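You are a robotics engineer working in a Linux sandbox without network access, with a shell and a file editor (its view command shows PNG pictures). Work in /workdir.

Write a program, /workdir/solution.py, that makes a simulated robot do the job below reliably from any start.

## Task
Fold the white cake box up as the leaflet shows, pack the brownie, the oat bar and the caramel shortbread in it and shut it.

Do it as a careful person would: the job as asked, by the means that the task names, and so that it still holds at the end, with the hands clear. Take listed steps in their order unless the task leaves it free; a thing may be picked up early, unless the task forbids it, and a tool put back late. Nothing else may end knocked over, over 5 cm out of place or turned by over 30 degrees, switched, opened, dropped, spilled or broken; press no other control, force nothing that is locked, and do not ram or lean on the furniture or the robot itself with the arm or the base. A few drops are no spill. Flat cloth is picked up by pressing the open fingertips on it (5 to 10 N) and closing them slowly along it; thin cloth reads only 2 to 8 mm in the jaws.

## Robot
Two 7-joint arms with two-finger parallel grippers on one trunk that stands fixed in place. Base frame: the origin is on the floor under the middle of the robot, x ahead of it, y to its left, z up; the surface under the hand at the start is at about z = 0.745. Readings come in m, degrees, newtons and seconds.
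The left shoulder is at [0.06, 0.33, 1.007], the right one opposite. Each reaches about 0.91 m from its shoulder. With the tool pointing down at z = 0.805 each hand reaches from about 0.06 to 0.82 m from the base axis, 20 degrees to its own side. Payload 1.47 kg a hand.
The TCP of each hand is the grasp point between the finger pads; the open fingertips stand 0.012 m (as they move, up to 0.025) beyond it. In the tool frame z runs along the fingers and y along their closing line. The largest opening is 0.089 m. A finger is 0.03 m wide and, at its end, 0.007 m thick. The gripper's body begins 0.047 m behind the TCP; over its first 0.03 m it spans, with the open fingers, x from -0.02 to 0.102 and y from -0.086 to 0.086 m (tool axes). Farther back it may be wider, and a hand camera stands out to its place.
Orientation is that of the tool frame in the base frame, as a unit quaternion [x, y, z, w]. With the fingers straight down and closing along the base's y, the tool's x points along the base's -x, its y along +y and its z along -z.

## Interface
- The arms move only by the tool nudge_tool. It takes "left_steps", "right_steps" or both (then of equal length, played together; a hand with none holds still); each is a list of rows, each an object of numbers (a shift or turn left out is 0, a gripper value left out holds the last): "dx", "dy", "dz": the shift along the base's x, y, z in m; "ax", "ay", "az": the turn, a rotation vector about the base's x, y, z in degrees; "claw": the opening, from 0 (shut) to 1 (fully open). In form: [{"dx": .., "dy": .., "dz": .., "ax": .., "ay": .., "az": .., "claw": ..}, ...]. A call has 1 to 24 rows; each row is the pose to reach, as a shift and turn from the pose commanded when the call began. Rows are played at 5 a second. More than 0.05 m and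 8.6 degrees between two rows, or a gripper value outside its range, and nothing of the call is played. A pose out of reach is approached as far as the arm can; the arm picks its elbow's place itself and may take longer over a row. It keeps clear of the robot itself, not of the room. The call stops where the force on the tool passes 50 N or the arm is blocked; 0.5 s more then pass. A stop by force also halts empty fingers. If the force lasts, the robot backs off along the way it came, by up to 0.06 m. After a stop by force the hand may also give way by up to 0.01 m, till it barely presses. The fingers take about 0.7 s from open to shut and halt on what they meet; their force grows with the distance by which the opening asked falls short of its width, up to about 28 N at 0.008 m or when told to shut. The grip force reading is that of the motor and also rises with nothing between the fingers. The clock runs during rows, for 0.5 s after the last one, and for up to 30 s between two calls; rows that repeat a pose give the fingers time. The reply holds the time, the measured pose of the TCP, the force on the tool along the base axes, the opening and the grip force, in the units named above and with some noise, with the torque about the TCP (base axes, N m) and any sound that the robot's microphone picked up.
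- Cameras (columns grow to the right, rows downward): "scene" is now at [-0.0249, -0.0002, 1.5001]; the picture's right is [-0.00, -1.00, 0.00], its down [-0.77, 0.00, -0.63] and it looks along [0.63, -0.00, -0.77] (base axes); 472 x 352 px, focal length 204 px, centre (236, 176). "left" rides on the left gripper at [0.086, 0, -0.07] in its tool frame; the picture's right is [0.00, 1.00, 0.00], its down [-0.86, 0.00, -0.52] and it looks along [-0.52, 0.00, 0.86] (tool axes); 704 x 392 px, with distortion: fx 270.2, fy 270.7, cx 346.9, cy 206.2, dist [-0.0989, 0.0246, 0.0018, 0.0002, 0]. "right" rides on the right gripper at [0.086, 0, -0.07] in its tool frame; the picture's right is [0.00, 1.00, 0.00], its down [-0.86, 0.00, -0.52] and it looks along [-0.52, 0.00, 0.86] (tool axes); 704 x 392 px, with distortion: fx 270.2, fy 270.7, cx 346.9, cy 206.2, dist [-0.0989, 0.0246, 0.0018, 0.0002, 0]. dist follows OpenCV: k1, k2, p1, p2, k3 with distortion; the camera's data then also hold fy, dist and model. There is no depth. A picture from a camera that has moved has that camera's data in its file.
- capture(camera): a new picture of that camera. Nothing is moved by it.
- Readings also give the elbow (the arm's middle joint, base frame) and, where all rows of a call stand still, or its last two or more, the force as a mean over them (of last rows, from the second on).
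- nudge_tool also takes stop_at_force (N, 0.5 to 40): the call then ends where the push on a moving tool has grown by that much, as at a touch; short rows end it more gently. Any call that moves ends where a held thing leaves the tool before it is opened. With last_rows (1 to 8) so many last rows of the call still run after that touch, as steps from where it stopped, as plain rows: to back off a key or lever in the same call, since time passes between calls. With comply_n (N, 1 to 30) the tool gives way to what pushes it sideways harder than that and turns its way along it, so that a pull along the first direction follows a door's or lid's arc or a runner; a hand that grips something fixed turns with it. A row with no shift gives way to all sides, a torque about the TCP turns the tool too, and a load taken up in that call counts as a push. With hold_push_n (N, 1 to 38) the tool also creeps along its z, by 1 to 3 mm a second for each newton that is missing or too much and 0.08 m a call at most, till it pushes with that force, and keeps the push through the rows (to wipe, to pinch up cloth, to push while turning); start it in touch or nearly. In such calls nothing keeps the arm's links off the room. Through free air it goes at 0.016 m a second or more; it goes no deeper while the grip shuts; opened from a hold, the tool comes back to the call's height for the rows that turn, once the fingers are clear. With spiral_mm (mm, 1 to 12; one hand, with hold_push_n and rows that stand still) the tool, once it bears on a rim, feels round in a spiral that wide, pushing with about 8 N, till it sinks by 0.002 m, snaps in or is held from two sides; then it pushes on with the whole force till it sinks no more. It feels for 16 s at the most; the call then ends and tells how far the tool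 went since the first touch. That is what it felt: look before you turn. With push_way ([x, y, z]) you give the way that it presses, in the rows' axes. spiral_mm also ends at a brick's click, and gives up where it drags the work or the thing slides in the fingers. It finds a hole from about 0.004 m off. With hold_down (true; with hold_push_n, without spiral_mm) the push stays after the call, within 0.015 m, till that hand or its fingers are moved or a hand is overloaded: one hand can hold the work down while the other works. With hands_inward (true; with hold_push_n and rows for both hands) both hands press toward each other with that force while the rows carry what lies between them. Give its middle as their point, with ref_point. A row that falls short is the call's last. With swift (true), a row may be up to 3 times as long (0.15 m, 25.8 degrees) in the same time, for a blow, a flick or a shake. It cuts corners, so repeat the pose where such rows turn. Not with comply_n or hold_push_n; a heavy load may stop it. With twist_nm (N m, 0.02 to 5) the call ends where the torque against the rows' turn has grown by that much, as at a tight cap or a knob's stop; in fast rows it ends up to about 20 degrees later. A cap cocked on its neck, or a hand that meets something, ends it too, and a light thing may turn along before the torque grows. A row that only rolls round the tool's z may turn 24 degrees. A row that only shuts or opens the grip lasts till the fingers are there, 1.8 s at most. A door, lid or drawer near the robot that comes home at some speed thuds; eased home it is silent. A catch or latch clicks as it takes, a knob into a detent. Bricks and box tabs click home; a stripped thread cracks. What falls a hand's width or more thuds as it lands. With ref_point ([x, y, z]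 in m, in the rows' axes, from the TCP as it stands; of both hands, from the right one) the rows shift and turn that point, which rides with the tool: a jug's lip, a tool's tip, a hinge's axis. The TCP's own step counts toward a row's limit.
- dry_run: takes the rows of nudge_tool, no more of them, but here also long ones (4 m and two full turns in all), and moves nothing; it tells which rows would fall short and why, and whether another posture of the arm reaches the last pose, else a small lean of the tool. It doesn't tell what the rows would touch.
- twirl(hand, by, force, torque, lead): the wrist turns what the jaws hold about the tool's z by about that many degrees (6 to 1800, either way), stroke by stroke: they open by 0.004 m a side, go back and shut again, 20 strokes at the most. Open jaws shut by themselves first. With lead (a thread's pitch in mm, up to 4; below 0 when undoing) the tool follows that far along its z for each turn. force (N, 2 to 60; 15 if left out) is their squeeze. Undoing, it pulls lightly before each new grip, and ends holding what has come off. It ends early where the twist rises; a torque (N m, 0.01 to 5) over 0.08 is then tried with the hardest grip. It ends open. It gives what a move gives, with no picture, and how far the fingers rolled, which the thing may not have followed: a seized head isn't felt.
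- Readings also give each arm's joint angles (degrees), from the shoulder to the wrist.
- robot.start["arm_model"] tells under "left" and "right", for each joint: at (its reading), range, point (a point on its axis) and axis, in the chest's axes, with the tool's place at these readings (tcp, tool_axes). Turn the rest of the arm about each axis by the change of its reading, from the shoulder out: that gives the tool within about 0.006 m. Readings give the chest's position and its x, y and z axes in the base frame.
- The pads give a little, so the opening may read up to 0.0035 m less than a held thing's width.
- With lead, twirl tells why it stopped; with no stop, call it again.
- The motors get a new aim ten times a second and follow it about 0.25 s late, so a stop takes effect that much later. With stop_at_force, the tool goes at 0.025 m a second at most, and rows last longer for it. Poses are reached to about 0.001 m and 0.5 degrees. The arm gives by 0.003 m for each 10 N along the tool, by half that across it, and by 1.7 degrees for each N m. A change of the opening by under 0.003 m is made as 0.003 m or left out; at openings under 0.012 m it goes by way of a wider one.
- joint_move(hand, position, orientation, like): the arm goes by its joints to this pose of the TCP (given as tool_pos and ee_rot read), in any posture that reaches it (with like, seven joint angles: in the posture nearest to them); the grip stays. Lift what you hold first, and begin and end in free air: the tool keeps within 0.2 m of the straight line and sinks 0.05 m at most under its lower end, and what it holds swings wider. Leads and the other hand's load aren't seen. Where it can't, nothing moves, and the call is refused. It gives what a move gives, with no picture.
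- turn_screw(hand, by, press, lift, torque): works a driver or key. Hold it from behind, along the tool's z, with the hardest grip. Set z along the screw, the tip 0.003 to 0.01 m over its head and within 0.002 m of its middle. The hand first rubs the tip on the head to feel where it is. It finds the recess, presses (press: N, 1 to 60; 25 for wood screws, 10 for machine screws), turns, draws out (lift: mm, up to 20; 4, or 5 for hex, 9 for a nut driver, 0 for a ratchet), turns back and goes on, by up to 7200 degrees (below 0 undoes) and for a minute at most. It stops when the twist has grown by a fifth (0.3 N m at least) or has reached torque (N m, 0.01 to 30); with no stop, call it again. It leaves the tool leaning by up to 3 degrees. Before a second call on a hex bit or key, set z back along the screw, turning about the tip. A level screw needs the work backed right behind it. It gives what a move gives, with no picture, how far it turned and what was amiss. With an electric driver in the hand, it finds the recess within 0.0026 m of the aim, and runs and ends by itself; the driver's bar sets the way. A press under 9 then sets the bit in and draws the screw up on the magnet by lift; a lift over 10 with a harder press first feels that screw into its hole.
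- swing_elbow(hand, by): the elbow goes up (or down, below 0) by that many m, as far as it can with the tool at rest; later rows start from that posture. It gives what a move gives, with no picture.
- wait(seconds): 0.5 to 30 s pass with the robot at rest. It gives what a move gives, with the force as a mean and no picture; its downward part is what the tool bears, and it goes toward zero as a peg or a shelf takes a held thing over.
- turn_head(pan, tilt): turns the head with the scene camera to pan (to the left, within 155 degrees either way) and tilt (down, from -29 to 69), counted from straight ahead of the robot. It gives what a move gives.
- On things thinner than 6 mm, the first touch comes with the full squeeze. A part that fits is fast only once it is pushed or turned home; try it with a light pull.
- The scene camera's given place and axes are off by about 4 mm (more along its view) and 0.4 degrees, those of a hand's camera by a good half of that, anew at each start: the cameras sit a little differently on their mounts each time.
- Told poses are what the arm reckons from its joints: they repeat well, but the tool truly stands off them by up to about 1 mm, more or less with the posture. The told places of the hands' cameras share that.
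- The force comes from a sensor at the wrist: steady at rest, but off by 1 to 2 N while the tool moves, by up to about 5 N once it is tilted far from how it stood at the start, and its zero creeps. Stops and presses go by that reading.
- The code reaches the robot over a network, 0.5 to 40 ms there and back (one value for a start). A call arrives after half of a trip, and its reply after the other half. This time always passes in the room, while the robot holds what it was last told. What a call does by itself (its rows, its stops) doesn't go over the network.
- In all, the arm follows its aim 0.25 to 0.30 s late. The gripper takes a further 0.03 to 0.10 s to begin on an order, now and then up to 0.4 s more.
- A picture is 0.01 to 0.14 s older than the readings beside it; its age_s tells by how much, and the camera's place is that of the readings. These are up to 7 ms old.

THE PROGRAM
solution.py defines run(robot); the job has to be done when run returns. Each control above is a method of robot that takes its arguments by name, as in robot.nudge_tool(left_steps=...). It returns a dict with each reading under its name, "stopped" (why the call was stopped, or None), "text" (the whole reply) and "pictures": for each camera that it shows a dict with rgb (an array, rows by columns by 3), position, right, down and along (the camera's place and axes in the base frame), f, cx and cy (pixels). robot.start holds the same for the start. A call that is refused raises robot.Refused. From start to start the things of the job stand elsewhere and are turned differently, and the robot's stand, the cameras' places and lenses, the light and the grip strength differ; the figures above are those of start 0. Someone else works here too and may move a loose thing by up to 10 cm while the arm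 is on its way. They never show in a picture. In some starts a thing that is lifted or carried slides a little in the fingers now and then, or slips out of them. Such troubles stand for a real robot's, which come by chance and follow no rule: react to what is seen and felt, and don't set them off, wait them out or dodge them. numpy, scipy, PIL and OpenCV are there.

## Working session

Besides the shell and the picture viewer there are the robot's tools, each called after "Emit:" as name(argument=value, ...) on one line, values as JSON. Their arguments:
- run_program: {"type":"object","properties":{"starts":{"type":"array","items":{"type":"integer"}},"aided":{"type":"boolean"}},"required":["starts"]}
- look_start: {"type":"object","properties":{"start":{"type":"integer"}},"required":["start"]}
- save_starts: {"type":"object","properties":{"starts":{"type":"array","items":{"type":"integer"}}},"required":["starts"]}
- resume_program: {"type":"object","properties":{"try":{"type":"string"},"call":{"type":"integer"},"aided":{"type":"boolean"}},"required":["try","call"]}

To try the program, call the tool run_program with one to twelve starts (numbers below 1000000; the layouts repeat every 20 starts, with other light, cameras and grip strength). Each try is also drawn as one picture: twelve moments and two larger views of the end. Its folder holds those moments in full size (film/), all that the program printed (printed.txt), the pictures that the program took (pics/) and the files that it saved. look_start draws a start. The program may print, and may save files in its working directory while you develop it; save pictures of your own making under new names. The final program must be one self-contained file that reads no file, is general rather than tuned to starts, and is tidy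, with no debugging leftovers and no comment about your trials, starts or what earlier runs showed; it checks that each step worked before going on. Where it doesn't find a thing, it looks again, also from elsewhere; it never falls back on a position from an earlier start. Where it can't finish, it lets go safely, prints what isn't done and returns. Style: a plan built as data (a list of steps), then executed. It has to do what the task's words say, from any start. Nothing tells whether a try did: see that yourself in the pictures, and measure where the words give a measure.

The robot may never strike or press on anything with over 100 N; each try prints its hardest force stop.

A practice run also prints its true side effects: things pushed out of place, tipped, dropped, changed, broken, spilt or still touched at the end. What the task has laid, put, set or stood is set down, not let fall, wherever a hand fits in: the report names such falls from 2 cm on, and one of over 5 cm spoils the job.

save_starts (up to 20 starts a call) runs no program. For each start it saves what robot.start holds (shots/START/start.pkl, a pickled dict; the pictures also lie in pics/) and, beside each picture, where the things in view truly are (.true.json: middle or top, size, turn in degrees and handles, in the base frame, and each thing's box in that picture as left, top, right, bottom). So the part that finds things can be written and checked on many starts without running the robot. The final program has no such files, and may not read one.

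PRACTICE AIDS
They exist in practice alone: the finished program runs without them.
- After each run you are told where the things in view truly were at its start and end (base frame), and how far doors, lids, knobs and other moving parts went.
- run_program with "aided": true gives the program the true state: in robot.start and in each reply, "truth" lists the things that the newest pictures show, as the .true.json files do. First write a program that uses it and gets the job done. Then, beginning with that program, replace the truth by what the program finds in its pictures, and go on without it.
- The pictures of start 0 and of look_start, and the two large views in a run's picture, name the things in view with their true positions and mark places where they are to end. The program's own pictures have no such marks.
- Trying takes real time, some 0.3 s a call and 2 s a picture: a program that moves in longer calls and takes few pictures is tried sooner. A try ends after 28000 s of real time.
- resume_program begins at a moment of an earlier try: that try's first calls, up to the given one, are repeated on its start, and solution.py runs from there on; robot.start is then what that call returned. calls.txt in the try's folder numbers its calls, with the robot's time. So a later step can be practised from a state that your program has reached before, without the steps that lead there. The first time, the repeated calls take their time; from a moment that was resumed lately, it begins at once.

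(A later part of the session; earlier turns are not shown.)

```bash
cd /workdir; cat src/a_head.py src/b_model.py src/f_arms.py src/g_job.py
```

```text
"""Fold the white cake box as its leaflet shows, pack three cakes in it and shut it.

Lengths are in mm and angles in degrees. Most places are given in the box frame: its origin is on
the table under the middle of the base, Y runs from the front wall to the lid (to the robot's left)
and X across the box, away from the robot.
"""
import re
from collections import namedtuple
from contextlib import suppress
from itertools import product

import cv2
import numpy as np
from scipy.spatial.transform import Rotation
from scipy.special import softmax

TABLE = 745.0
UP = np.array([0.0, 0.0, 1.0])
HANDS = ("left", "right")


class Trouble(Exception):
    """A step went wrong in a way that the program cannot mend."""


def cs(angle):
    return np.array([np.cos(np.radians(angle)), np.sin(np.radians(angle))])


def unit(v):
    return v / np.linalg.norm(v, axis=-1, keepdims=True)


def turn(axis, angle):
    axis = np.eye(3)["xyz".index(axis)] if isinstance(axis, str) else axis
    return Rotation.from_rotvec(np.radians(angle) * axis)


def aim(along, camera):
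    """Tool orientation with the fingers along one direction and the camera toward another."""
    z = unit(np.array(along, float))
    x = unit(camera - z * (z @ camera))
    return Rotation.from_matrix(np.column_stack([x, np.cross(z, x), z]))


def down(azimuth):
    return aim(-UP, np.r_[cs(azimuth), 0])


def place(points, x, y, yaw):
    """Base coordinates of points given in a frame that lies on the table at x, y, yaw."""
    c, s = cs(yaw)
    return np.asarray(points, float) @ np.array([[c, s, 0], [-s, c, 0], [0, 0, 1]]) + [x, y, TABLE]


# ---------------------------------------------------------------- the box

CARD = 3.0
Panel = namedtuple("Panel", "parent hinge out outline")


def strip(y0, half0, y1, half1):
    return [(-half0, y0), (half0, y0), (half1, y1), (-half1, y1)]


def blank():
    """The panels as they lie flat: what each hangs on, its crease, its way outward, its outline."""
    panels = {
        "base": Panel(None, (0, 0), (0, 1), strip(-91.6, 86, 91.6, 86)),
        "front wall": Panel("base", (0, -91.6), (0, -1), strip(-91.6, 88, -142.7, 88)),
        "wall top": Panel("front wall", (0, -142.7), (0, -1), strip(-142.7, 84.2, -149.4, 84.2)),
        "inner wall": Panel("wall top", (0, -149.4), (0, -1), strip(-149.4, 84.2, -200.4, 81.2)),
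        "back wall": Panel("base", (0, 91.6), (0, 1), strip(91.6, 87.1, 142.5, 87.1)),
        "lid": Panel("back wall", (0, 142.5), (0, 1), strip(142.5, 82, 315.7, 82)),
        "tuck": Panel("lid", (0, 315.7), (0, 1), strip(315.7, 78.2, 360, 66)),
    }
    side = [(86, -88.2), (138.2, -88.2), (138.2, 88.2), (86, 88.2)]
    wing = [(82, 149.3), (91, 151.2), (101, 159), (110, 168.3), (118.6, 182.5), (125.7, 197.2), (125.7, 293.8), (82, 310.8)]
    for sx, name in ((-1, "near"), (1, "far")):
        panels[name + " side"] = Panel("base", (sx * 86, 0), (sx, 0), np.multiply(side, (sx, 1)))
        panels[name + " wing"] = Panel("lid", (sx * 82, 0), (sx, 0), np.multiply(wing, (sx, 1)))
        for sy, end, tip in ((-1, " front ear", 148.9), (1, " back ear", 147.4)):
            ear = [(90, 88.2), (136.4, 88.2), (136.4, 127.5), (125.6, tip), (90, tip)]
            panels[name + end] = Panel(name + " side", (0, sy * 88.2), (0, sy), np.multiply(ear, (sx, sy)))
    return {name: p._replace(outline=np.array(p.outline, float)) for name, p in panels.items()}


PANELS = blank()
POSE = ("x", "y", "yaw")
LOOSE = dict.fromkeys(POSE, 20)


def outward(outline):
    """Outward normals of a convex outline's edges."""
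    normals = unit((np.roll(outline, -1, 0) - outline)[:, ::-1] * [1, -1])
    return normals * np.sign(((outline - outline.mean(0)) * normals).sum(1, keepdims=True))


def on_crease(point):
    return any(p.parent and abs((point - p.hinge) @ p.out) < 0.1
               and np.all(np.abs(point - np.clip(point, p.outline.min(0), p.outline.max(0))) < 2)
               for p in PANELS.values())


def rim(spacing=5.0):
    """Points along all panel edges: panel number, flat place, outward normal, whether cut."""
    rows = []
    for number, panel in enumerate(PANELS.values()):
        for a, b, normal in zip(panel.outline, np.roll(panel.outline, -1, 0), outward(panel.outline)):
            count = int(np.linalg.norm(b - a) / spacing)
            for point in (a + (b - a) * (i + 1) / (count + 1) for i in range(count)):
                rows.append((number, *point, *normal, not on_crease(point)))
    rows = np.array(rows)
    return rows[:, 0].astype(int), rows[:, 1:3], rows[:, 3:5], rows[:, 5] > 0


RIM_PANEL, RIM_POINT, RIM_NORMAL, RIM_CUT = rim()


def panel_frames(box):
    """For each panel the 4 x 4 matrix that takes its flat place (z = 0 in mid card) to the base frame."""
    frames = {None: np.eye(4)}
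    frames[None][:3, :3] = turn("z", box["yaw"]).as_matrix()
    frames[None][:3, 3] = box["x"], box["y"], TABLE + CARD / 2
    for name, panel in PANELS.items():
        fold, hinge = np.eye(4), np.r_[panel.hinge, 0]
        fold[:3, :3] = turn(np.array([panel.out[1], -panel.out[0], 0.0]), box.get(name, 0)).as_matrix()
        fold[:3, 3] = hinge - fold[:3, :3] @ hinge
        frames[name] = frames[panel.parent] @ fold
    return np.array([frames[name] for name in PANELS])


def first_hit(frames, eye, points):
    """How far along the way from the eye to each point (1 at the point) a card face is met first."""
    nearest = np.full(len(points), np.inf)
    for frame, panel in zip(frames, PANELS.values()):
        start, ways = (eye - frame[:3, 3]) @ frame[:3, :3], (points - eye) @ frame[:3, :3]
        t = (np.sign(start[2]) * CARD / 2 - start[2]) / (ways[:, 2] + 1e-9)
        normals = outward(panel.outline)
        inside = ((start[:2] + t[:, None] * ways[:, :2]) @ normals.T <= (panel.outline * normals).sum(1)).all(1)
        nearest = np.where(inside & (t > 0), np.minimum(nearest, t), nearest)
    return nearest


# ---------------------------------------------------------------- the arms

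OPEN = 88.9
SHOULDER = {"left": np.array([60.0, 330.0, 1007.0]), "right": np.array([60.0, -330.0, 1007.0])}
Aim = namedtuple("Aim", "position rotation width")


def tip_reach(width):
    """How far the fingertips stand beyond the TCP at this opening."""
    return np.sqrt(55.0 ** 2 - (width / 2 - 9) ** 2) - 29.9


def between(a, b, share):
    turned = Rotation.from_rotvec((b.rotation * a.rotation.inv()).as_rotvec() * share)
    return Aim(a.position + (b.position - a.position) * share, turned * a.rotation, a.width + (b.width - a.width) * share)


def shifted(pose, shift):
    return pose._replace(position=pose.position + shift)


def azimuth(vector):
    return np.degrees(np.arctan2(vector[1], vector[0]))


def lean_and_roll(hand, pose, wrist=0.0):
    """A pose's lean from fingers down (a rotation vector), and its camera's way, in the turn that the wrist is in."""
    along = pose.rotation.apply(UP)
    lean = unit(np.cross(-UP, along) + 1e-9) * np.arccos(np.clip(-along[2], -1, 1))
    camera = (Rotation.from_rotvec(-lean) * pose.rotation).apply([1, 0, 0])
    expected = azimuth(pose.position - SHOULDER[hand]) + wrist
    return lean, expected + (azimuth(camera) - expected + 180) % 360 - 180


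def stretch(hand, pose):
    """How far the arm has to reach for a pose; 640 is its length."""
    along = pose.rotation.apply(UP)
    wrist = pose.position - 246.8 * along - SHOULDER[hand]
    height = wrist @ along
    return np.hypot(height, np.linalg.norm(wrist - height * along) - 76)


def give(hand, pose, force):
    """How far an aim has to lie beyond a pose for the tool to push there with this force."""
    toward = (SHOULDER[hand] - pose.position) * (1, 1, 0) / 600
    return force * np.array([0.58, 0.58, 0.25 + 0.5 * toward @ toward]) - 0.3 * (force[2] * toward + (force @ toward) * UP)


def in_rows(start, stages, step):
    """Stages (each an aim for every hand that moves) with others put between them, close enough for rows."""
    rows = []
    for a, b in zip([start] + stages, stages):
        count = int(max(max(np.linalg.norm(b[hand].position - a[hand].position) / step,
                            np.degrees((b[hand].rotation * a[hand].rotation.inv()).magnitude()) / 7.4) for hand in b) - 1e-6) + 1
        rows += [{hand: between(a[hand], b[hand], (i + 1) / count) for hand in b} for i in range(count)]
    return rows


def too_short(note):
    gaps = np.array(re.findall(r"short by ([\d.]+) m and ([\d.]+) deg", note), float)
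    return not len(gaps) or (gaps > [0.004, 4]).any()


class Arms:
    """The robot's controls in terms of absolute aims."""

    def __init__(self, robot):
        self.robot, self.reply, self.clicks = robot, robot.start, 0
        self.aims = {hand: self.measured(hand) for hand in HANDS}

    def call(self, control, **arguments):
        try:
            self.reply = getattr(self.robot, control)(**arguments)
        except self.robot.Refused as refusal:
            raise Trouble(f"the robot refused a move: {refusal}") from None
        self.clicks += self.reply["text"].partition("heard:")[2].partition("\n")[0].count("click")
        return self.reply["stopped"]

    def measured(self, hand):
        return Aim(np.array(self.reply[hand + "_tool_pos"]) * 1000, Rotation.from_quat(self.reply[hand + "_ee_rot"]),
                   self.reply[hand + "_gripper_width"] * 1000)

    def settle(self, hand):
        """Take the measured pose for the commanded one."""
        self.aims[hand] = self.measured(hand)._replace(width=self.aims[hand].width)

    def holding(self):
        return self.reply["right_grasp_force"] > 0.6

    def rows(self, hand, path):
        start = self.aims[hand]
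        return [dict(zip(("dx", "dy", "dz", "ax", "ay", "az", "claw"), map(float, (
            *(pose.position - start.position) / 1000, *(pose.rotation * start.rotation.inv()).as_rotvec(degrees=True),
            np.clip(pose.width / OPEN, 0, 1))))) for pose in path]

    def move(self, ways, step=35.0, carrying=False, **options):
        """Take hands together through equally many aims, step mm a row. True if a touch or a lost load ended it."""
        stages = [dict(zip(ways, goals)) for goals in zip(*ways.values())]
        while stages:
            stages = in_rows({hand: self.aims[hand] for hand in ways}, stages, step)
            path = [dict(self.aims)] + stages[:24]
            stopped = self.call("nudge_tool", **{hand + "_steps": self.rows(hand, [stage[hand] for stage in path[1:]])
                                                 for hand in ways}, **options) or ""
            short = re.search(r"as far as the arm can: row (\d+).*", self.reply["text"])
            ended = short or re.search(r"row (\d+)", stopped)
            row = int(ended[1]) if ended else len(path) - 1
            touched, slipped = "as much as was asked" in stopped, "left the tool" in stopped
            for hand in ways:
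                self.aims[hand] = path[row][hand]
                if touched:
                    a, b = path[row - 1][hand], path[row][hand]
                    way = b.position - a.position
                    share = (self.measured(hand).position - a.position) @ way / max(way @ way, 1e-9)
                    self.aims[hand] = between(a, b, np.clip(share, -4, 1))
                elif stopped or short:
                    self.settle(hand)
            for hand in HANDS:
                held = self.aims[hand]
                given = np.linalg.norm(held.position - self.measured(hand).position)
                if given > 5 + np.linalg.norm(self.reply[hand + "_force"]) or stopped and not touched:
                    self.settle(hand)
                    if slipped and given > 3:
                        self.go(hand, [held], 5)
            if short and too_short(short[0]):
                raise Trouble("a pose is out of reach")
            if touched or slipped and carrying and not self.holding():
                return True
            if stopped and not slipped:
                raise Trouble(stopped)
            stages = stages[row - slipped:]
        return False

    def go(self, hand, way, step=35.0, **options):
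        return self.move({hand: way}, step, **options)

    def grip(self, hand, *widths):
        self.go(hand, [self.aims[hand]._replace(width=width) for width in widths])

    def travel(self, hand, *goals, **options):
        """Go through free air, rolling the way round that does not turn the camera past the shoulder."""
        way, wrist = [self.aims[hand]], self.reply[hand + "_joint angles"][6] * (1 if hand == "left" else -1)
        for goal in goals:
            start = way[-1]
            (lean0, roll0), (lean1, roll1) = lean_and_roll(hand, start, wrist), lean_and_roll(hand, goal)
            wrist = 0.0
            for share in np.linspace(0, 1, int(abs(roll1 - roll0) / 60) + 2)[1:]:
                rotation = Rotation.from_rotvec(lean0 + (lean1 - lean0) * share) * down(roll0 + (roll1 - roll0) * share)
                way.append(between(start, goal, share)._replace(rotation=rotation))
        return self.go(hand, way[1:], **options)

    def jump(self, hand, goal, like):
        """Go by the joints to the posture nearest to like."""
        stopped = self.call("joint_move", hand=hand, position=(goal.position / 1000).tolist(),
                            orientation=goal.rotation.as_quat().tolist(), like=like)
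        self.settle(hand)
        if stopped:
            raise Trouble(stopped)
        self.aims[hand] = goal._replace(width=self.aims[hand].width)

    def unwind(self):
        """Turn the right arm's first joint back toward the hand where it has wound round."""
        pose = self.aims["right"]
        way = azimuth(pose.position - SHOULDER["right"])
        if abs(self.reply["right_joint angles"][0] - way) > 42:
            self.jump("right", pose, [way, 8, 0, 118, 0, 50, way - lean_and_roll("right", pose)[1]])

    def press(self, hand, force):
        """Push on what the tool touches with this force, and keep pushing."""
        for _ in range(5):
            missing = np.add(force, self.reply[hand + "_force"])
            if np.linalg.norm(missing) < 2:
                return
            self.go(hand, [shifted(self.aims[hand], give(hand, self.aims[hand], missing))], 3)

    def ease_off(self, hand, height):
        """End a press and rise."""
        slack = self.aims[hand]._replace(position=self.measured(hand).position)
        self.go(hand, [between(self.aims[hand], slack, share) for share in (0.3, 0.6, 0.8, 1)]
                + [shifted(slack, UP * z) for z in (4, height)])

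    def balls(self, camera):
        """Balls that cover what a camera sees of the hands and forearms."""
        balls = []
        for hand in HANDS:
            position, rotation, width = self.measured(hand)
            own = [((x, side * (width / 2 + y), tip_reach(width) - z), radius) for side in (-1, 1) for x, y, z, radius in
                   ((-8, 3, 6, 11), (8, 3, 6, 11), (0, 6, 22, 19), (0, 12, 42, 22), (0, 20, 62, 24))]
            if camera != hand:
                own += [((0, 0, -90), 55), ((0, 0, -150), 50), ((0, 0, -210), 50), ((86, 0, -65), 28), ((60, 0, -110), 25)]
            balls += [(position + rotation.apply(centre), radius) for centre, radius in own]
            if camera == "scene":
                wrist, elbow = position - 270 * rotation.apply(UP), np.array(self.reply[hand + "_elbow"]) * 1000
                balls += [(centre, 62) for centre in np.linspace(wrist, elbow, 7)]
        return balls


# ---------------------------------------------------------------- what the robot knows of the job

CAMERAS = ("left", "right", "scene")
MID_TABLE = {"x": 500.0, "y": 120.0, "yaw": 0.0}
Pin = namedtuple("Pin", "hand point rotation force")


class Job(Arms):
    """The arms together with the box's pose and folds, as last seen."""

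    def __init__(self, robot):
        super().__init__(robot)
        self.box = {**MID_TABLE, **dict.fromkeys(PANELS, 0.0)}
        self.mounts = {camera: np.zeros(6) for camera in CAMERAS}
        self.table = self.work_place = self.pinned = self.vacated = None
        self.cakes = {}

    @property
    def pose(self):
        return np.array([self.box[k] for k in POSE])

    def at(self, point, rotation, width=0.0, offset=(0, 0, 0), pose=None):
        """The aim that puts the fingertips, or a tool point so far from them, at a point of the box frame."""
        pose = self.pose if pose is None else pose
        rotation = turn("z", pose[2]) * rotation
        return Aim(place(point, *pose) - rotation.apply(np.add(offset, UP * tip_reach(width))), rotation, width)

    def local(self, point):
        return turn("z", -self.box["yaw"]).apply(point - place([0, 0, 0], *self.pose))

    def tip(self, hand, offset=(0, 0, 0)):
        position, rotation, width = self.measured(hand)
        return self.local(position + rotation.apply(np.add(offset, UP * tip_reach(width))))

    def force(self, hand):
        return turn("z", -self.box["yaw"]).apply(self.reply[hand + "_force"])

    def views(self, *cameras):
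        return [View(camera, self.robot.capture(camera=camera)["pictures"][camera], self.balls(camera), self.mounts[camera])
                for camera in cameras]

    def find_blank(self, views):
        """Seek the flat blank all over the table, and learn from it how the cameras sit. Tells whether it is found."""
        rough = search(views, {**self.box, **MID_TABLE}, 290, 70, 14)
        best = max((adjust(views, box, LOOSE) for box in rough), key=lambda box: merit(views, box))
        self.box = adjust(views, best, LOOSE, self.mounts)
        return borne_out(views, self.box) and borne_out(views[-2:], self.box)

    def look(self, folds=(), or_unmoved=False):
        """See how the box stands now. These folds have moved and should be near the angles given, or else where they were."""
        views, expected = self.views(*CAMERAS), {**self.box, **dict(folds)}
        found = fit(views, expected, folds)
        if or_unmoved:
            found = max(found, fit(views, self.box, folds), key=lambda box: merit(views, box) - 0.25 * min(
                sum(abs(box[name] - likely[name]) for name in folds) for likely in (expected, self.box)))
        if not borne_out(views, found):
            others = [fit(views, box, folds) for box in search(views, expected, 132, 30)]
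            found = max([found] + others, key=lambda box: merit(views, box) + 10 * (box is found))
        if not borne_out(views, found, folds, 0.55):
            raise Trouble("the box is not seen as it should be")
        self.box = found

    def look_for(self, name, middle, reach, least=0.38):
        """Seek a cake, and those to be packed later, round a point with the right hand's camera. Tells whether it is found."""
        view, = self.views("right")
        likely = stuffs(view, self.table.colour)
        scores = {}
        for sought in (name, *later(name)):
            scores[sought], found = find_cake(view, likely, sought, middle, reach, self.table.edge)
            if scores[sought] > (least if sought == name else 0.5):
                self.cakes[sought] = found
        return scores[name] > least

    def pin(self, pin, lean=(0, 0)):
        """Hold the base down with a shut hand that leans with a force that meets a push to come."""
        force = turn("z", self.box["yaw"]).apply([*lean, -pin.force])
        if self.pinned is pin:
            self.press(pin.hand, force)
            return self.look()
        self.unpin()
        for _ in range(3):
            self.travel(pin.hand, self.at([*pin.point, 100], pin.rotation))
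            self.look()
            self.go(pin.hand, [self.at([*pin.point, z], pin.rotation) for z in (100, 70)])
            touching = self.at([*pin.point, CARD + 15 * abs(pin.rotation.as_matrix()[2, 0])], pin.rotation)
            if not self.go(pin.hand, [touching], 5, stop_at_force=8):
                self.pinned = pin
                self.press(pin.hand, force)
                self.look()
                if np.linalg.norm(self.tip(pin.hand)[:2] - pin.point) < 12:
                    return
            self.pinned = None
            self.ease_off(pin.hand, 100)
        raise Trouble("the base cannot be held down")

    def unpin(self):
        if self.pinned:
            hand, self.pinned = self.pinned.hand, None
            self.ease_off(hand, 100)

    def let_go(self):
        """Open what is gripped and draw both hands back along their fingers, the one that holds down last."""
        hands = sorted(HANDS, key=lambda hand: bool(self.pinned) and self.pinned.hand == hand)
        self.pinned = None
        for hand, low in zip(hands * 2, (240, 240, 90, 90)):
            self.settle(hand)
            if self.tip(hand)[2] < low:
                self.draw_back(hand)

    def draw_back(self, hand):
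        with suppress(Trouble):
            width = self.measured(hand).width
            if hand == "right" and self.cakes and width > 35 and self.holding():
                self.go(hand, [shifted(self.aims[hand], UP * (8 - self.tip(hand)[2]))], 5, stop_at_force=5)
            if width > 2:
                self.grip(hand, *np.minimum(width + np.array([6, 12, 20]), OPEN))
            back = shifted(self.aims[hand], -90 * self.aims[hand].rotation.apply(UP))
            self.go(hand, [back, shifted(back, UP * 30)], 10)
        self.settle(hand)
```

```bash
cd /workdir; cat src/c_vision.py; cat dev/aid.py; cat dev/x_lid.py
```

```text
# ---------------------------------------------------------------- pictures

MOUNT_PLAY = {"left": (0.7, 0.07), "right": (0.7, 0.07), "scene": (1.4, 0.14)}


class View:
    """One picture with its camera's geometry and the balls that cover the hands in it."""

    def __init__(self, name, picture, balls, mount):
        self.name, self.balls = name, balls
        self.rgb = picture["rgb"].astype(np.float32)
        red, _, blue = cv2.split(cv2.GaussianBlur(self.rgb, (0, 0), 0.7))
        self.card = np.dstack([np.log(blue + 25), np.log((blue + 25) / (red + 25))])
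        self.told_eye = np.array(picture["position"]) * 1000
        self.told_axes = np.array([picture[k] for k in ("right", "down", "along")])
        self.focal = np.array([picture["f"], picture.get("fy", picture["f"])])
        self.centre = np.array([picture["cx"], picture["cy"]]) - 0.5
        self.dist = picture.get("dist", np.zeros(5))
        self.mount(mount)

    def mount(self, error):
        """Allow for the camera's shift and turn on its mount, given in its own axes."""
        self.eye = self.told_eye + error[:3] @ self.told_axes
        self.axes = Rotation.from_rotvec(np.radians(error[3:])).as_matrix() @ self.told_axes

    def pixels(self, points):
        local = (points - self.eye) @ self.axes.T
        depth = np.maximum(local[..., 2], 1e-3)
        x, y = np.clip(local[..., 0] / depth, -2, 2), np.clip(local[..., 1] / depth, -2, 2)
        k1, k2, p1, p2, k3 = self.dist
        r2 = x * x + y * y
        gain = 1 + r2 * (k1 + r2 * (k2 + r2 * k3))
        bent = [x * gain + 2 * p1 * x * y + p2 * (r2 + 2 * x * x), y * gain + p1 * (r2 + 2 * y * y) + 2 * p2 * x * y]
        return np.stack(bent, -1) * self.focal + self.centre

    def shows(self, points, margin=4):
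        """Which points lie in the picture and are not behind a hand."""
        pixels = self.pixels(points)
        seen = ((pixels > margin) & (pixels < np.array(self.rgb.shape[1::-1]) - 1 - margin)).all(-1)
        ways = points - self.eye
        lengths = (ways * ways).sum(-1)
        for centre, radius in self.balls:
            to = centre - self.eye
            t = np.clip(ways @ to / lengths, 0, 1)
            seen &= to @ to - 2 * t * (ways @ to) + t * t * lengths > radius ** 2
        return seen

    def sample(self, image, pixels):
        """Image values at a grid of pixel positions."""
        return cv2.remap(image, pixels.astype(np.float32), None, cv2.INTER_LINEAR, borderMode=cv2.BORDER_REPLICATE)

    def whiteness(self):
        """About 1 on white card, about 0 on wood and on dark things."""
        rgb = cv2.GaussianBlur(self.rgb, (0, 0), 1.5)
        pale = (rgb[..., 2] / (rgb[..., 0] + 5) - 0.55) / 0.15
        bright = (rgb[..., 2] / np.percentile(rgb[..., 2], 98) - 0.35) / 0.2
        return np.clip(np.minimum(pale, bright), 0, 1)


def rim_points(frames, index, face):
    own = frames[RIM_PANEL[index]]
    flat = np.column_stack([RIM_POINT[index], face * CARD / 2, np.ones(len(index))])
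    return np.einsum("nij,nj->ni", own, flat)[:, :3]


class Edges:
    """The box's edges that a view should show: steps from white to darker, and brown cut edges on white."""

    def __init__(self, view, box):
        frames, every = panel_frames(box), np.arange(len(RIM_PANEL))
        own = frames[RIM_PANEL]
        toward = unit(view.eye - rim_points(frames, every, np.zeros(len(every))))
        face = np.sign((toward * own[:, :3, 2]).sum(1))
        points, backs = rim_points(frames, every, face), rim_points(frames, every, -face)
        out = np.einsum("nij,nj->ni", own[:, :3, :2], RIM_NORMAL)
        along = np.cross(own[:, :3, 2], out)
        across = unit(np.cross(along, toward))
        across *= np.sign((across * out).sum(1, keepdims=True))
        pixels = view.pixels(points)
        normal = unit((view.pixels(points + along) - pixels)[:, ::-1] * [1, -1] + 1e-9)
        scale = ((view.pixels(points + across) - pixels) * normal).sum(1)
        normal *= np.sign(scale)[:, None]
        scale = np.maximum(np.abs(scale), 0.05)
        stripe = ((view.pixels(backs) - pixels) * normal).sum(1)
        beyond = points + across * ((np.maximum(stripe, 0) + 2.5) / scale + 2 * ~RIM_CUT)[:, None]
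        before, behind = (first_hit(frames, view.eye, p) for p in (points - across * 2 / scale[:, None], beyond))
        on_white = np.isfinite(behind)
        keep = view.shows(points) & view.shows(beyond) & (first_hit(frames, view.eye, points - out * 0.3) > 0.995)
        keep &= np.isfinite(before) & (before > 0.98) & (np.abs((along * toward).sum(1)) < 0.9)
        keep &= np.where(on_white, RIM_CUT & (stripe > 1) & (behind > 0.995), RIM_CUT | (stripe < 0.5))
        self.view, self.index, self.face = view, every[keep], face[keep]
        self.pixels, self.stripe = pixels[keep], np.where(on_white, stripe, 0)[keep]
        self.normal, self.slack = normal[keep], np.hypot(1, scale * np.where(RIM_CUT, 0.35, 0.7))[keep]

    def strength(self, shifts):
        """How strongly the picture shows each edge at these shifts along its normal, in units of its slack."""
        if not len(self.index):
            return np.zeros((0, len(shifts)))

        def card(at):
            return self.view.sample(self.view.card, self.pixels[:, None] + self.normal[:, None] * at[..., None])

        shifts = shifts * self.slack[:, None]
        widen = np.where(self.stripe > 0, np.maximum(2 - self.stripe, 0) / 2, 0)[:, None]
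        near, far = shifts - widen, shifts + self.stripe[:, None] + widen
        fall, rise = ((card(a) - card(b)).max(-1) for a, b in ((near - 1, near + 1), (far + 1, far - 1)))
        return np.where(self.stripe[:, None] > 0, np.minimum(fall + rise, 3 * np.minimum(fall, rise)), fall)

    def offsets(self, reach):
        """The shift at which each edge is found within reach, and how sure that is (0 to 1)."""
        shifts = np.arange(-reach, reach + 0.1, 0.25)
        strength = self.strength(shifts)
        best = (np.minimum(strength, 0.3) + 0.3 * strength) * (1 - 0.4 * (shifts / reach) ** 2)
        best[:, 1:-1] *= (strength[:, 1:-1] >= strength[:, :-2]) & (strength[:, 1:-1] >= strength[:, 2:])
        peak = best[:, 1:-1].argmax(1) + 1
        rows = np.arange(len(peak))
        return shifts[peak], np.clip((strength[rows, peak] - 0.06) / 0.12, 0, 1) * (best[rows, peak] > 0)

    def support(self, reach):
        return np.clip((self.strength(np.arange(-reach, reach + 0.1, 0.5)).max(1, initial=0) - 0.06) / 0.12, 0, 1)

    def shifts(self, frames):
        """How far along their normals these edges lie when the panels have other frames."""
        return ((self.view.pixels(rim_points(frames, self.index, self.face)) - self.pixels) * self.normal).sum(1) / self.slack


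def adjust(views, box, free, mounts=None, reaches=(10, 7, 5, 3, 2.5, 2.5)):
    """Fit entries of box to the views' edges (free tells how far each may be off); with mounts, the cameras too."""
    cameras = sorted({v.name for v in views}) if mounts is not None else []
    start = np.r_[[box[k] for k in free], np.zeros(6 * len(cameras))]
    spread = np.concatenate([list(free.values())] + [np.repeat(MOUNT_PLAY[name], 3) for name in cameras])

    def apply(values):
        for i, name in enumerate(cameras):
            mounts[name] = values[len(free) + 6 * i:][:6]
            for view in views:
                if view.name == name:
                    view.mount(mounts[name])
        return {**box, **dict(zip(free, values))}

    values = np.concatenate([start[:len(free)]] + [mounts[name] for name in cameras])
    for reach in reaches:
        state = apply(values)
        edges = [Edges(view, state) for view in views]
        offset, sure = np.concatenate([e.offsets(reach) for e in edges], axis=1)
        nudged = (panel_frames(apply(values + 0.01 * d)) for d in np.eye(len(values)))
        slopes = np.column_stack([np.concatenate([e.shifts(frames) for e in edges]) / 0.01 for frames in nudged])
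        step = np.zeros(len(values))
        for width in (reach, reach / 2, reach / 4, reach / 4):
            weighted = slopes.T * sure / (1 + ((offset - slopes @ step) / width) ** 2) ** 2
            step = np.linalg.solve(weighted @ slopes + np.diag(1 / spread ** 2),
                                   weighted @ offset + (start - values) / spread ** 2)
        values = values + step
    return apply(values)


def support(views, box, panels=PANELS, reach=1.5):
    """For each edge point of these panels that the views should show, how well they bear it out (0 to 1)."""
    numbers = [list(PANELS).index(name) for name in panels]
    return np.concatenate([e.support(reach)[np.isin(RIM_PANEL[e.index], numbers)] for e in (Edges(view, box) for view in views)])


def merit(views, box, panels=PANELS, reach=1.5):
    return (support(views, box, panels, reach) - 0.4).sum()


def riders(name, others):
    """A panel and those that hang on it, short of the others."""
    return [name] + [rider for child, panel in PANELS.items() if panel.parent == name and child not in others
                     for rider in riders(child, others)]


def broad(folds):
    return [name for name in folds if np.ptp(PANELS[name].outline, axis=0).min() > 10]


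def borne_out(views, box, folds=(), share=0.72):
    """Whether the views show this share of the box's edges, and each of these folds, as box has them."""
    whole, *parts = (support(views, box, panels) for panels in [PANELS] + [riders(name, folds) for name in broad(folds)])
    return len(whole) > 100 and whole.mean() > share and all(part.sum() > 0.6 * len(part) - 3 for part in parts)


def fit(views, box, moved):
    """The box near this one that suits the views best. A lone or doubtful fold that has moved is sought at all angles."""
    free = {**{name: 0.5 for name in PANELS if abs(box[name]) > 3}, **dict.fromkeys(moved, 3), **LOOSE}
    best = rival = adjust(views, box, free)
    if not moved or len(moved) > 1 and borne_out(views, best, moved):
        return best
    for name in broad(moved):
        rival = max(({**rival, name: angle} for angle in np.arange(-60, 101, 3.0)),
                    key=lambda state: merit(views, state, riders(name, moved), 3) - 0.03 * abs(state[name] - box[name]))
    return max(best, adjust(views, rival, free), key=lambda state: merit(views, state))


def search(views, box, shift, swing, step=12.0):
    """The rough poses, best first, within shift and swing of box that put it on white and a margin off it."""
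    moves = np.arange(-shift, shift + 1, step)
    grid = np.stack(np.meshgrid(moves, moves, [0]), -1).reshape(-1, 1, 3)
    yaws = np.arange(-swing, swing + 1, step / 2.5)
    scores = np.zeros((len(yaws), len(grid)))
    frames, middle = panel_frames(box), np.array([box["x"], box["y"], 0])
    for view in views:
        index = np.arange(0, len(RIM_PANEL), 8)
        points = rim_points(frames, index, np.zeros(len(index)))
        out = np.einsum("nij,nj->ni", frames[RIM_PANEL[index], :3, :2], RIM_NORMAL[index]) * step
        outline = ~np.isfinite(first_hit(frames, view.eye, points + out))
        white = view.whiteness()
        for row, yaw in zip(scores, yaws):
            inner, outer = (turn("z", yaw).apply(p[outline] - middle) + middle + grid for p in (points - out, points + out))
            contrast = view.sample(white, view.pixels(inner)) - view.sample(white, view.pixels(outer))
            pixels = view.pixels(outer)
            row += (contrast * ((pixels > 0) & (pixels < white.shape[::-1])).all(-1)).sum(1)
    best = np.argsort(-scores.max(1))[:3]
    return [{**box, "x": box["x"] + dx, "y": box["y"] + dy, "yaw": box["yaw"] + yaws[i]}
            for i in best for dx, dy, _ in [grid[scores[i].argmax(), 0]]]




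# ======== development aids (never part of the final program)
import pickle, time, base64, traceback
np.set_printoptions(precision=1, suppress=True, linewidth=200)
LOG = open("log.txt", "w"); DATA = []; STATES = {}
def log(*a): print(*a, file=LOG, flush=True)
TRUE = {"left side": "near side", "right side": "far side", "lid flap": "tuck", "left lid wing": "near wing", "right lid wing": "far wing",
        "left front ear": "near front ear", "right front ear": "far front ear", "left back ear": "near back ear", "right back ear": "far back ear"}
def ab(n): return {"lid": "lid", "tuck": "T", "far wing": "fWg", "near wing": "nWg"}.get(n) or "".join(w[0] if w in ("near", "far") else w[0].upper() for w in n.split())
class Truth:
    T = {}; A = {}; pose = None; cakes = {}; calls = 0; step = ""; shown = {}; fresh = {}
    @classmethod
    def see(c, r):
        T = {t["name"].replace("white cake box ", ""): t for t in r.get("truth", [])}
        c.fresh = T; c.T = {**c.T, **T}
        c.A.update({TRUE.get(n, n): t["now"] for n, t in T.items() if "now" in t})
        for n in CAKES:
            if n in T: c.cakes[n] = np.r_[np.array(T[n]["centre"][:2]) * 1000, T[n]["foot_top_z"][0] * 1000, T[n]["yaw"], T[n]["tilt"]]
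    @classmethod
    def frame(c, T):
        P = {"left side": (-86.5, 0), "right side": (86.5, 0), "front wall": (0, -91.6), "back wall": (0, 91.6)}
        A, B = [], []
        if "white cake box" in T: A.append((0, 0)); B.append(T["white cake box"]["centre"][:2])
        for n, p in P.items():
            if n in T: A.append(p); B.append(T[n]["pivot"][:2])
        w, l = c.A.get("back wall", 0), c.A.get("lid", 0); y = 91.6 + 51 * cs(w)[0]
        if "lid" in T: A.append((0, y)); B.append(T["lid"]["pivot"][:2])
        if "lid flap" in T: A.append((0, y + 173.2 * cs(w + l)[0])); B.append(T["lid flap"]["pivot"][:2])
        if len(A) < 2: return None
        A = np.array(A, float); B = np.array(B) * 1000; a = A - A.mean(0); b = B - B.mean(0)
        yaw = np.degrees(np.arctan2((a[:, 0] * b[:, 1] - a[:, 1] * b[:, 0]).sum(), (a * b).sum()))
        return np.r_[B.mean(0) - turn("z", yaw).apply(np.r_[A.mean(0), 0])[:2], yaw]
_call = Arms.call
def call(self, control, **k):
    stopped = _call(self, control, **k); Truth.calls += 1; Truth.see(self.reply)
    if control != "capture":
        hs = [h for h in HANDS if h + "_steps" in k or k.get("hand") == h]
        ch = {n: v for n, v in Truth.A.items() if abs(v - Truth.shown.get(n, 0)) > 0.9}; Truth.shown.update(ch)
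        b = Truth.fresh.get("white cake box")
        extra = [l[:75] if 'as much' in l else l[:200] for l in self.reply["text"].split("\n") if not l.startswith(("t:", "left_", "right_", "chest", "head pan", "stops so far")) and "joints allow" not in l]
        log(f"{Truth.calls:4d} {self.reply['t']:.0f}s", *[f"{h[0].upper()} {self.tip(h)} F{self.force(h)} w{self.measured(h).width:.1f}/{self.reply[h+'_grasp_force']:.0f} j{self.reply[h+'_joint angles'][0]:.0f}/{self.reply[h+'_joint angles'][6]:.0f}" for h in hs],
            " ".join(f"{ab(n)}={v:.0f}" for n, v in ch.items()), f"|{self.local(np.array(b['centre'])*1000).round().astype(int)} t{b['tilt']}" if b else "", *extra)
    return stopped
Arms.call = call
def views(self, *cameras):
    out = []
    for camera in cameras:
        r = self.robot.capture(camera=camera); p = r["pictures"][camera]; Truth.calls += 1; Truth.see(r)
        v = View(camera, p, self.balls(camera), self.mounts[camera]); out.append(v)
        v.raw = dict(name=camera, call=Truth.calls, meta={k: x for k, x in p.items() if k != "rgb"}, balls=v.balls, png=cv2.imencode(".png", p["rgb"])[1], truth=Truth.fresh)
    Truth.views = out
    return out
Job.views = views
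def true_box(job, vs):
    T = {}
    for v in vs[-3:]: T.update(v.raw["truth"])
    pose = Truth.frame(T)
    return {**job.box, **Truth.A, **(dict(zip(POSE, pose)) if pose is not None else {})}
def record(job, kind, args, vs, prior):
    DATA.append(dict(kind=kind, step=Truth.step, args=args, prior=prior, views=[v.raw for v in vs], box=true_box(job, vs), cakes=dict(Truth.cakes), mounts=dict(job.mounts),
                     reply={k: x for k, x in job.reply.items() if k not in ("pictures", "truth")}, aims={h: (a.position, a.rotation.as_quat(), a.width) for h, a in job.aims.items()}))
_look, _find = Job.look, Job.find_blank
def look(self, folds=(), or_unmoved=False):
    prior = {**self.box, **dict(folds)}; t = time.process_time(); ok = True
    try: _look(self, folds, or_unmoved)
    except Trouble: ok = False; raise
    finally:
        vs = Truth.views; record(self, "look", tuple(folds), vs, prior); T = DATA[-1]["box"]; DATA[-1]["found"] = dict(self.box)
        log("   look", "" if ok else "FAILED", self.pose, "err", self.pose - [T[k] for k in POSE], "%.2f" % support(vs, self.box).mean(), *[f"{ab(n)}={T[n]:.1f}{self.box[n]-T[n]:+.1f}" for n in folds], "%.1fs" % (time.process_time() - t))
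        if MODE == "truth": self.box = T
def find_blank(self, vs):
    try: return _find(self, vs)
    finally:
        record(self, "blank", (), vs, dict(self.box)); T = DATA[-1]["box"]
        log("   blank", self.pose, "err", self.pose - [T[k] for k in POSE], [round(np.r_[support([v], self.box), 0].mean(), 2) for v in vs])
_look_for = Job.look_for
def look_for(self, name, middle, reach, least=0.38):
    others = later(name); ok = _look_for(self, name, middle, reach, least); record(self, "cakes", (name, middle, reach), Truth.views, dict(self.box)); DATA[-1]["wood"] = self.table.colour
    log("   cake", name, ok, self.cakes.get(name), "true", Truth.cakes.get(name), name in Truth.fresh, *[f"| {self.cakes[o] - Truth.cakes[o][:4] if o in self.cakes else None}" for o in others])
    return ok
Job.look, Job.find_blank, Job.look_for = look, find_blank, look_for
def run(robot):
    job = Job(robot); Truth.see(robot.start); first = 0
    if STATE:
        s = pickle.loads(base64.b64decode(STATE)); first = s["number"]; Truth.calls = s["calls"]; Truth.A = s["A"]; Truth.cakes = s["tc"]
        job.box, job.mounts, job.cakes, job.vacated = s["box"], s["mounts"], s["cakes"], s.get("vacated")
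        job.aims = {h: Aim(p, Rotation.from_quat(q), w) for h, (p, q, w) in s["aims"].items()}
        job.work_place = s.get("work")
        if s["table"]: job.table = Table.__new__(Table); job.table.__dict__.update(s["table"])
        job.pinned = PINS[s["pin"]] if s["pin"] is not None else None
    try:
        for number, step in list(enumerate(PLAN))[first:STOP]:
            STATES[number] = pickle.dumps(dict(number=number, calls=Truth.calls, A=Truth.A, tc=Truth.cakes, box=job.box, mounts=job.mounts, cakes=job.cakes, vacated=job.vacated, work=job.work_place, table=job.table and job.table.__dict__,
                aims={h: (a.position, a.rotation.as_quat(), a.width) for h, a in job.aims.items()}, pin=[p is job.pinned for p in PINS].index(True) if job.pinned else None))
            Truth.step = step.name; log(f"== {number} {step.name} (after call {Truth.calls})")
            if not carry_out(job, step):
                job.let_go(); print("FAILED", number, step.name); break
        else: print("END", STOP)
    except Exception as e:
        log(traceback.format_exc()); print("CRASH", repr(e)[:100])
    finally:
        pickle.dump(DATA, open("data.pkl", "wb")); pickle.dump(STATES, open("states.pkl", "wb"))
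PINS = [SIDE_PINS[1], SIDE_PINS[-1], FRONT_PIN, DRAG_PINS["right"], BACK_PIN, LID_PIN]
_print = print
def print(*a, **k):
    _print(*a, **k)
    if "file" not in k: _print("!!!!", *a, file=LOG, flush=True)

_ajar = hold_ajar
COUNT = [0]
def hold_ajar(job, tuck):
    global AJAR
    COUNT[0] += 1
    AJAR = {1: 76, 2: 60}.get(COUNT[0], 68.5)
    _ajar(job, tuck)
    if COUNT[0] == 2: job.box["lid"] = 70
```

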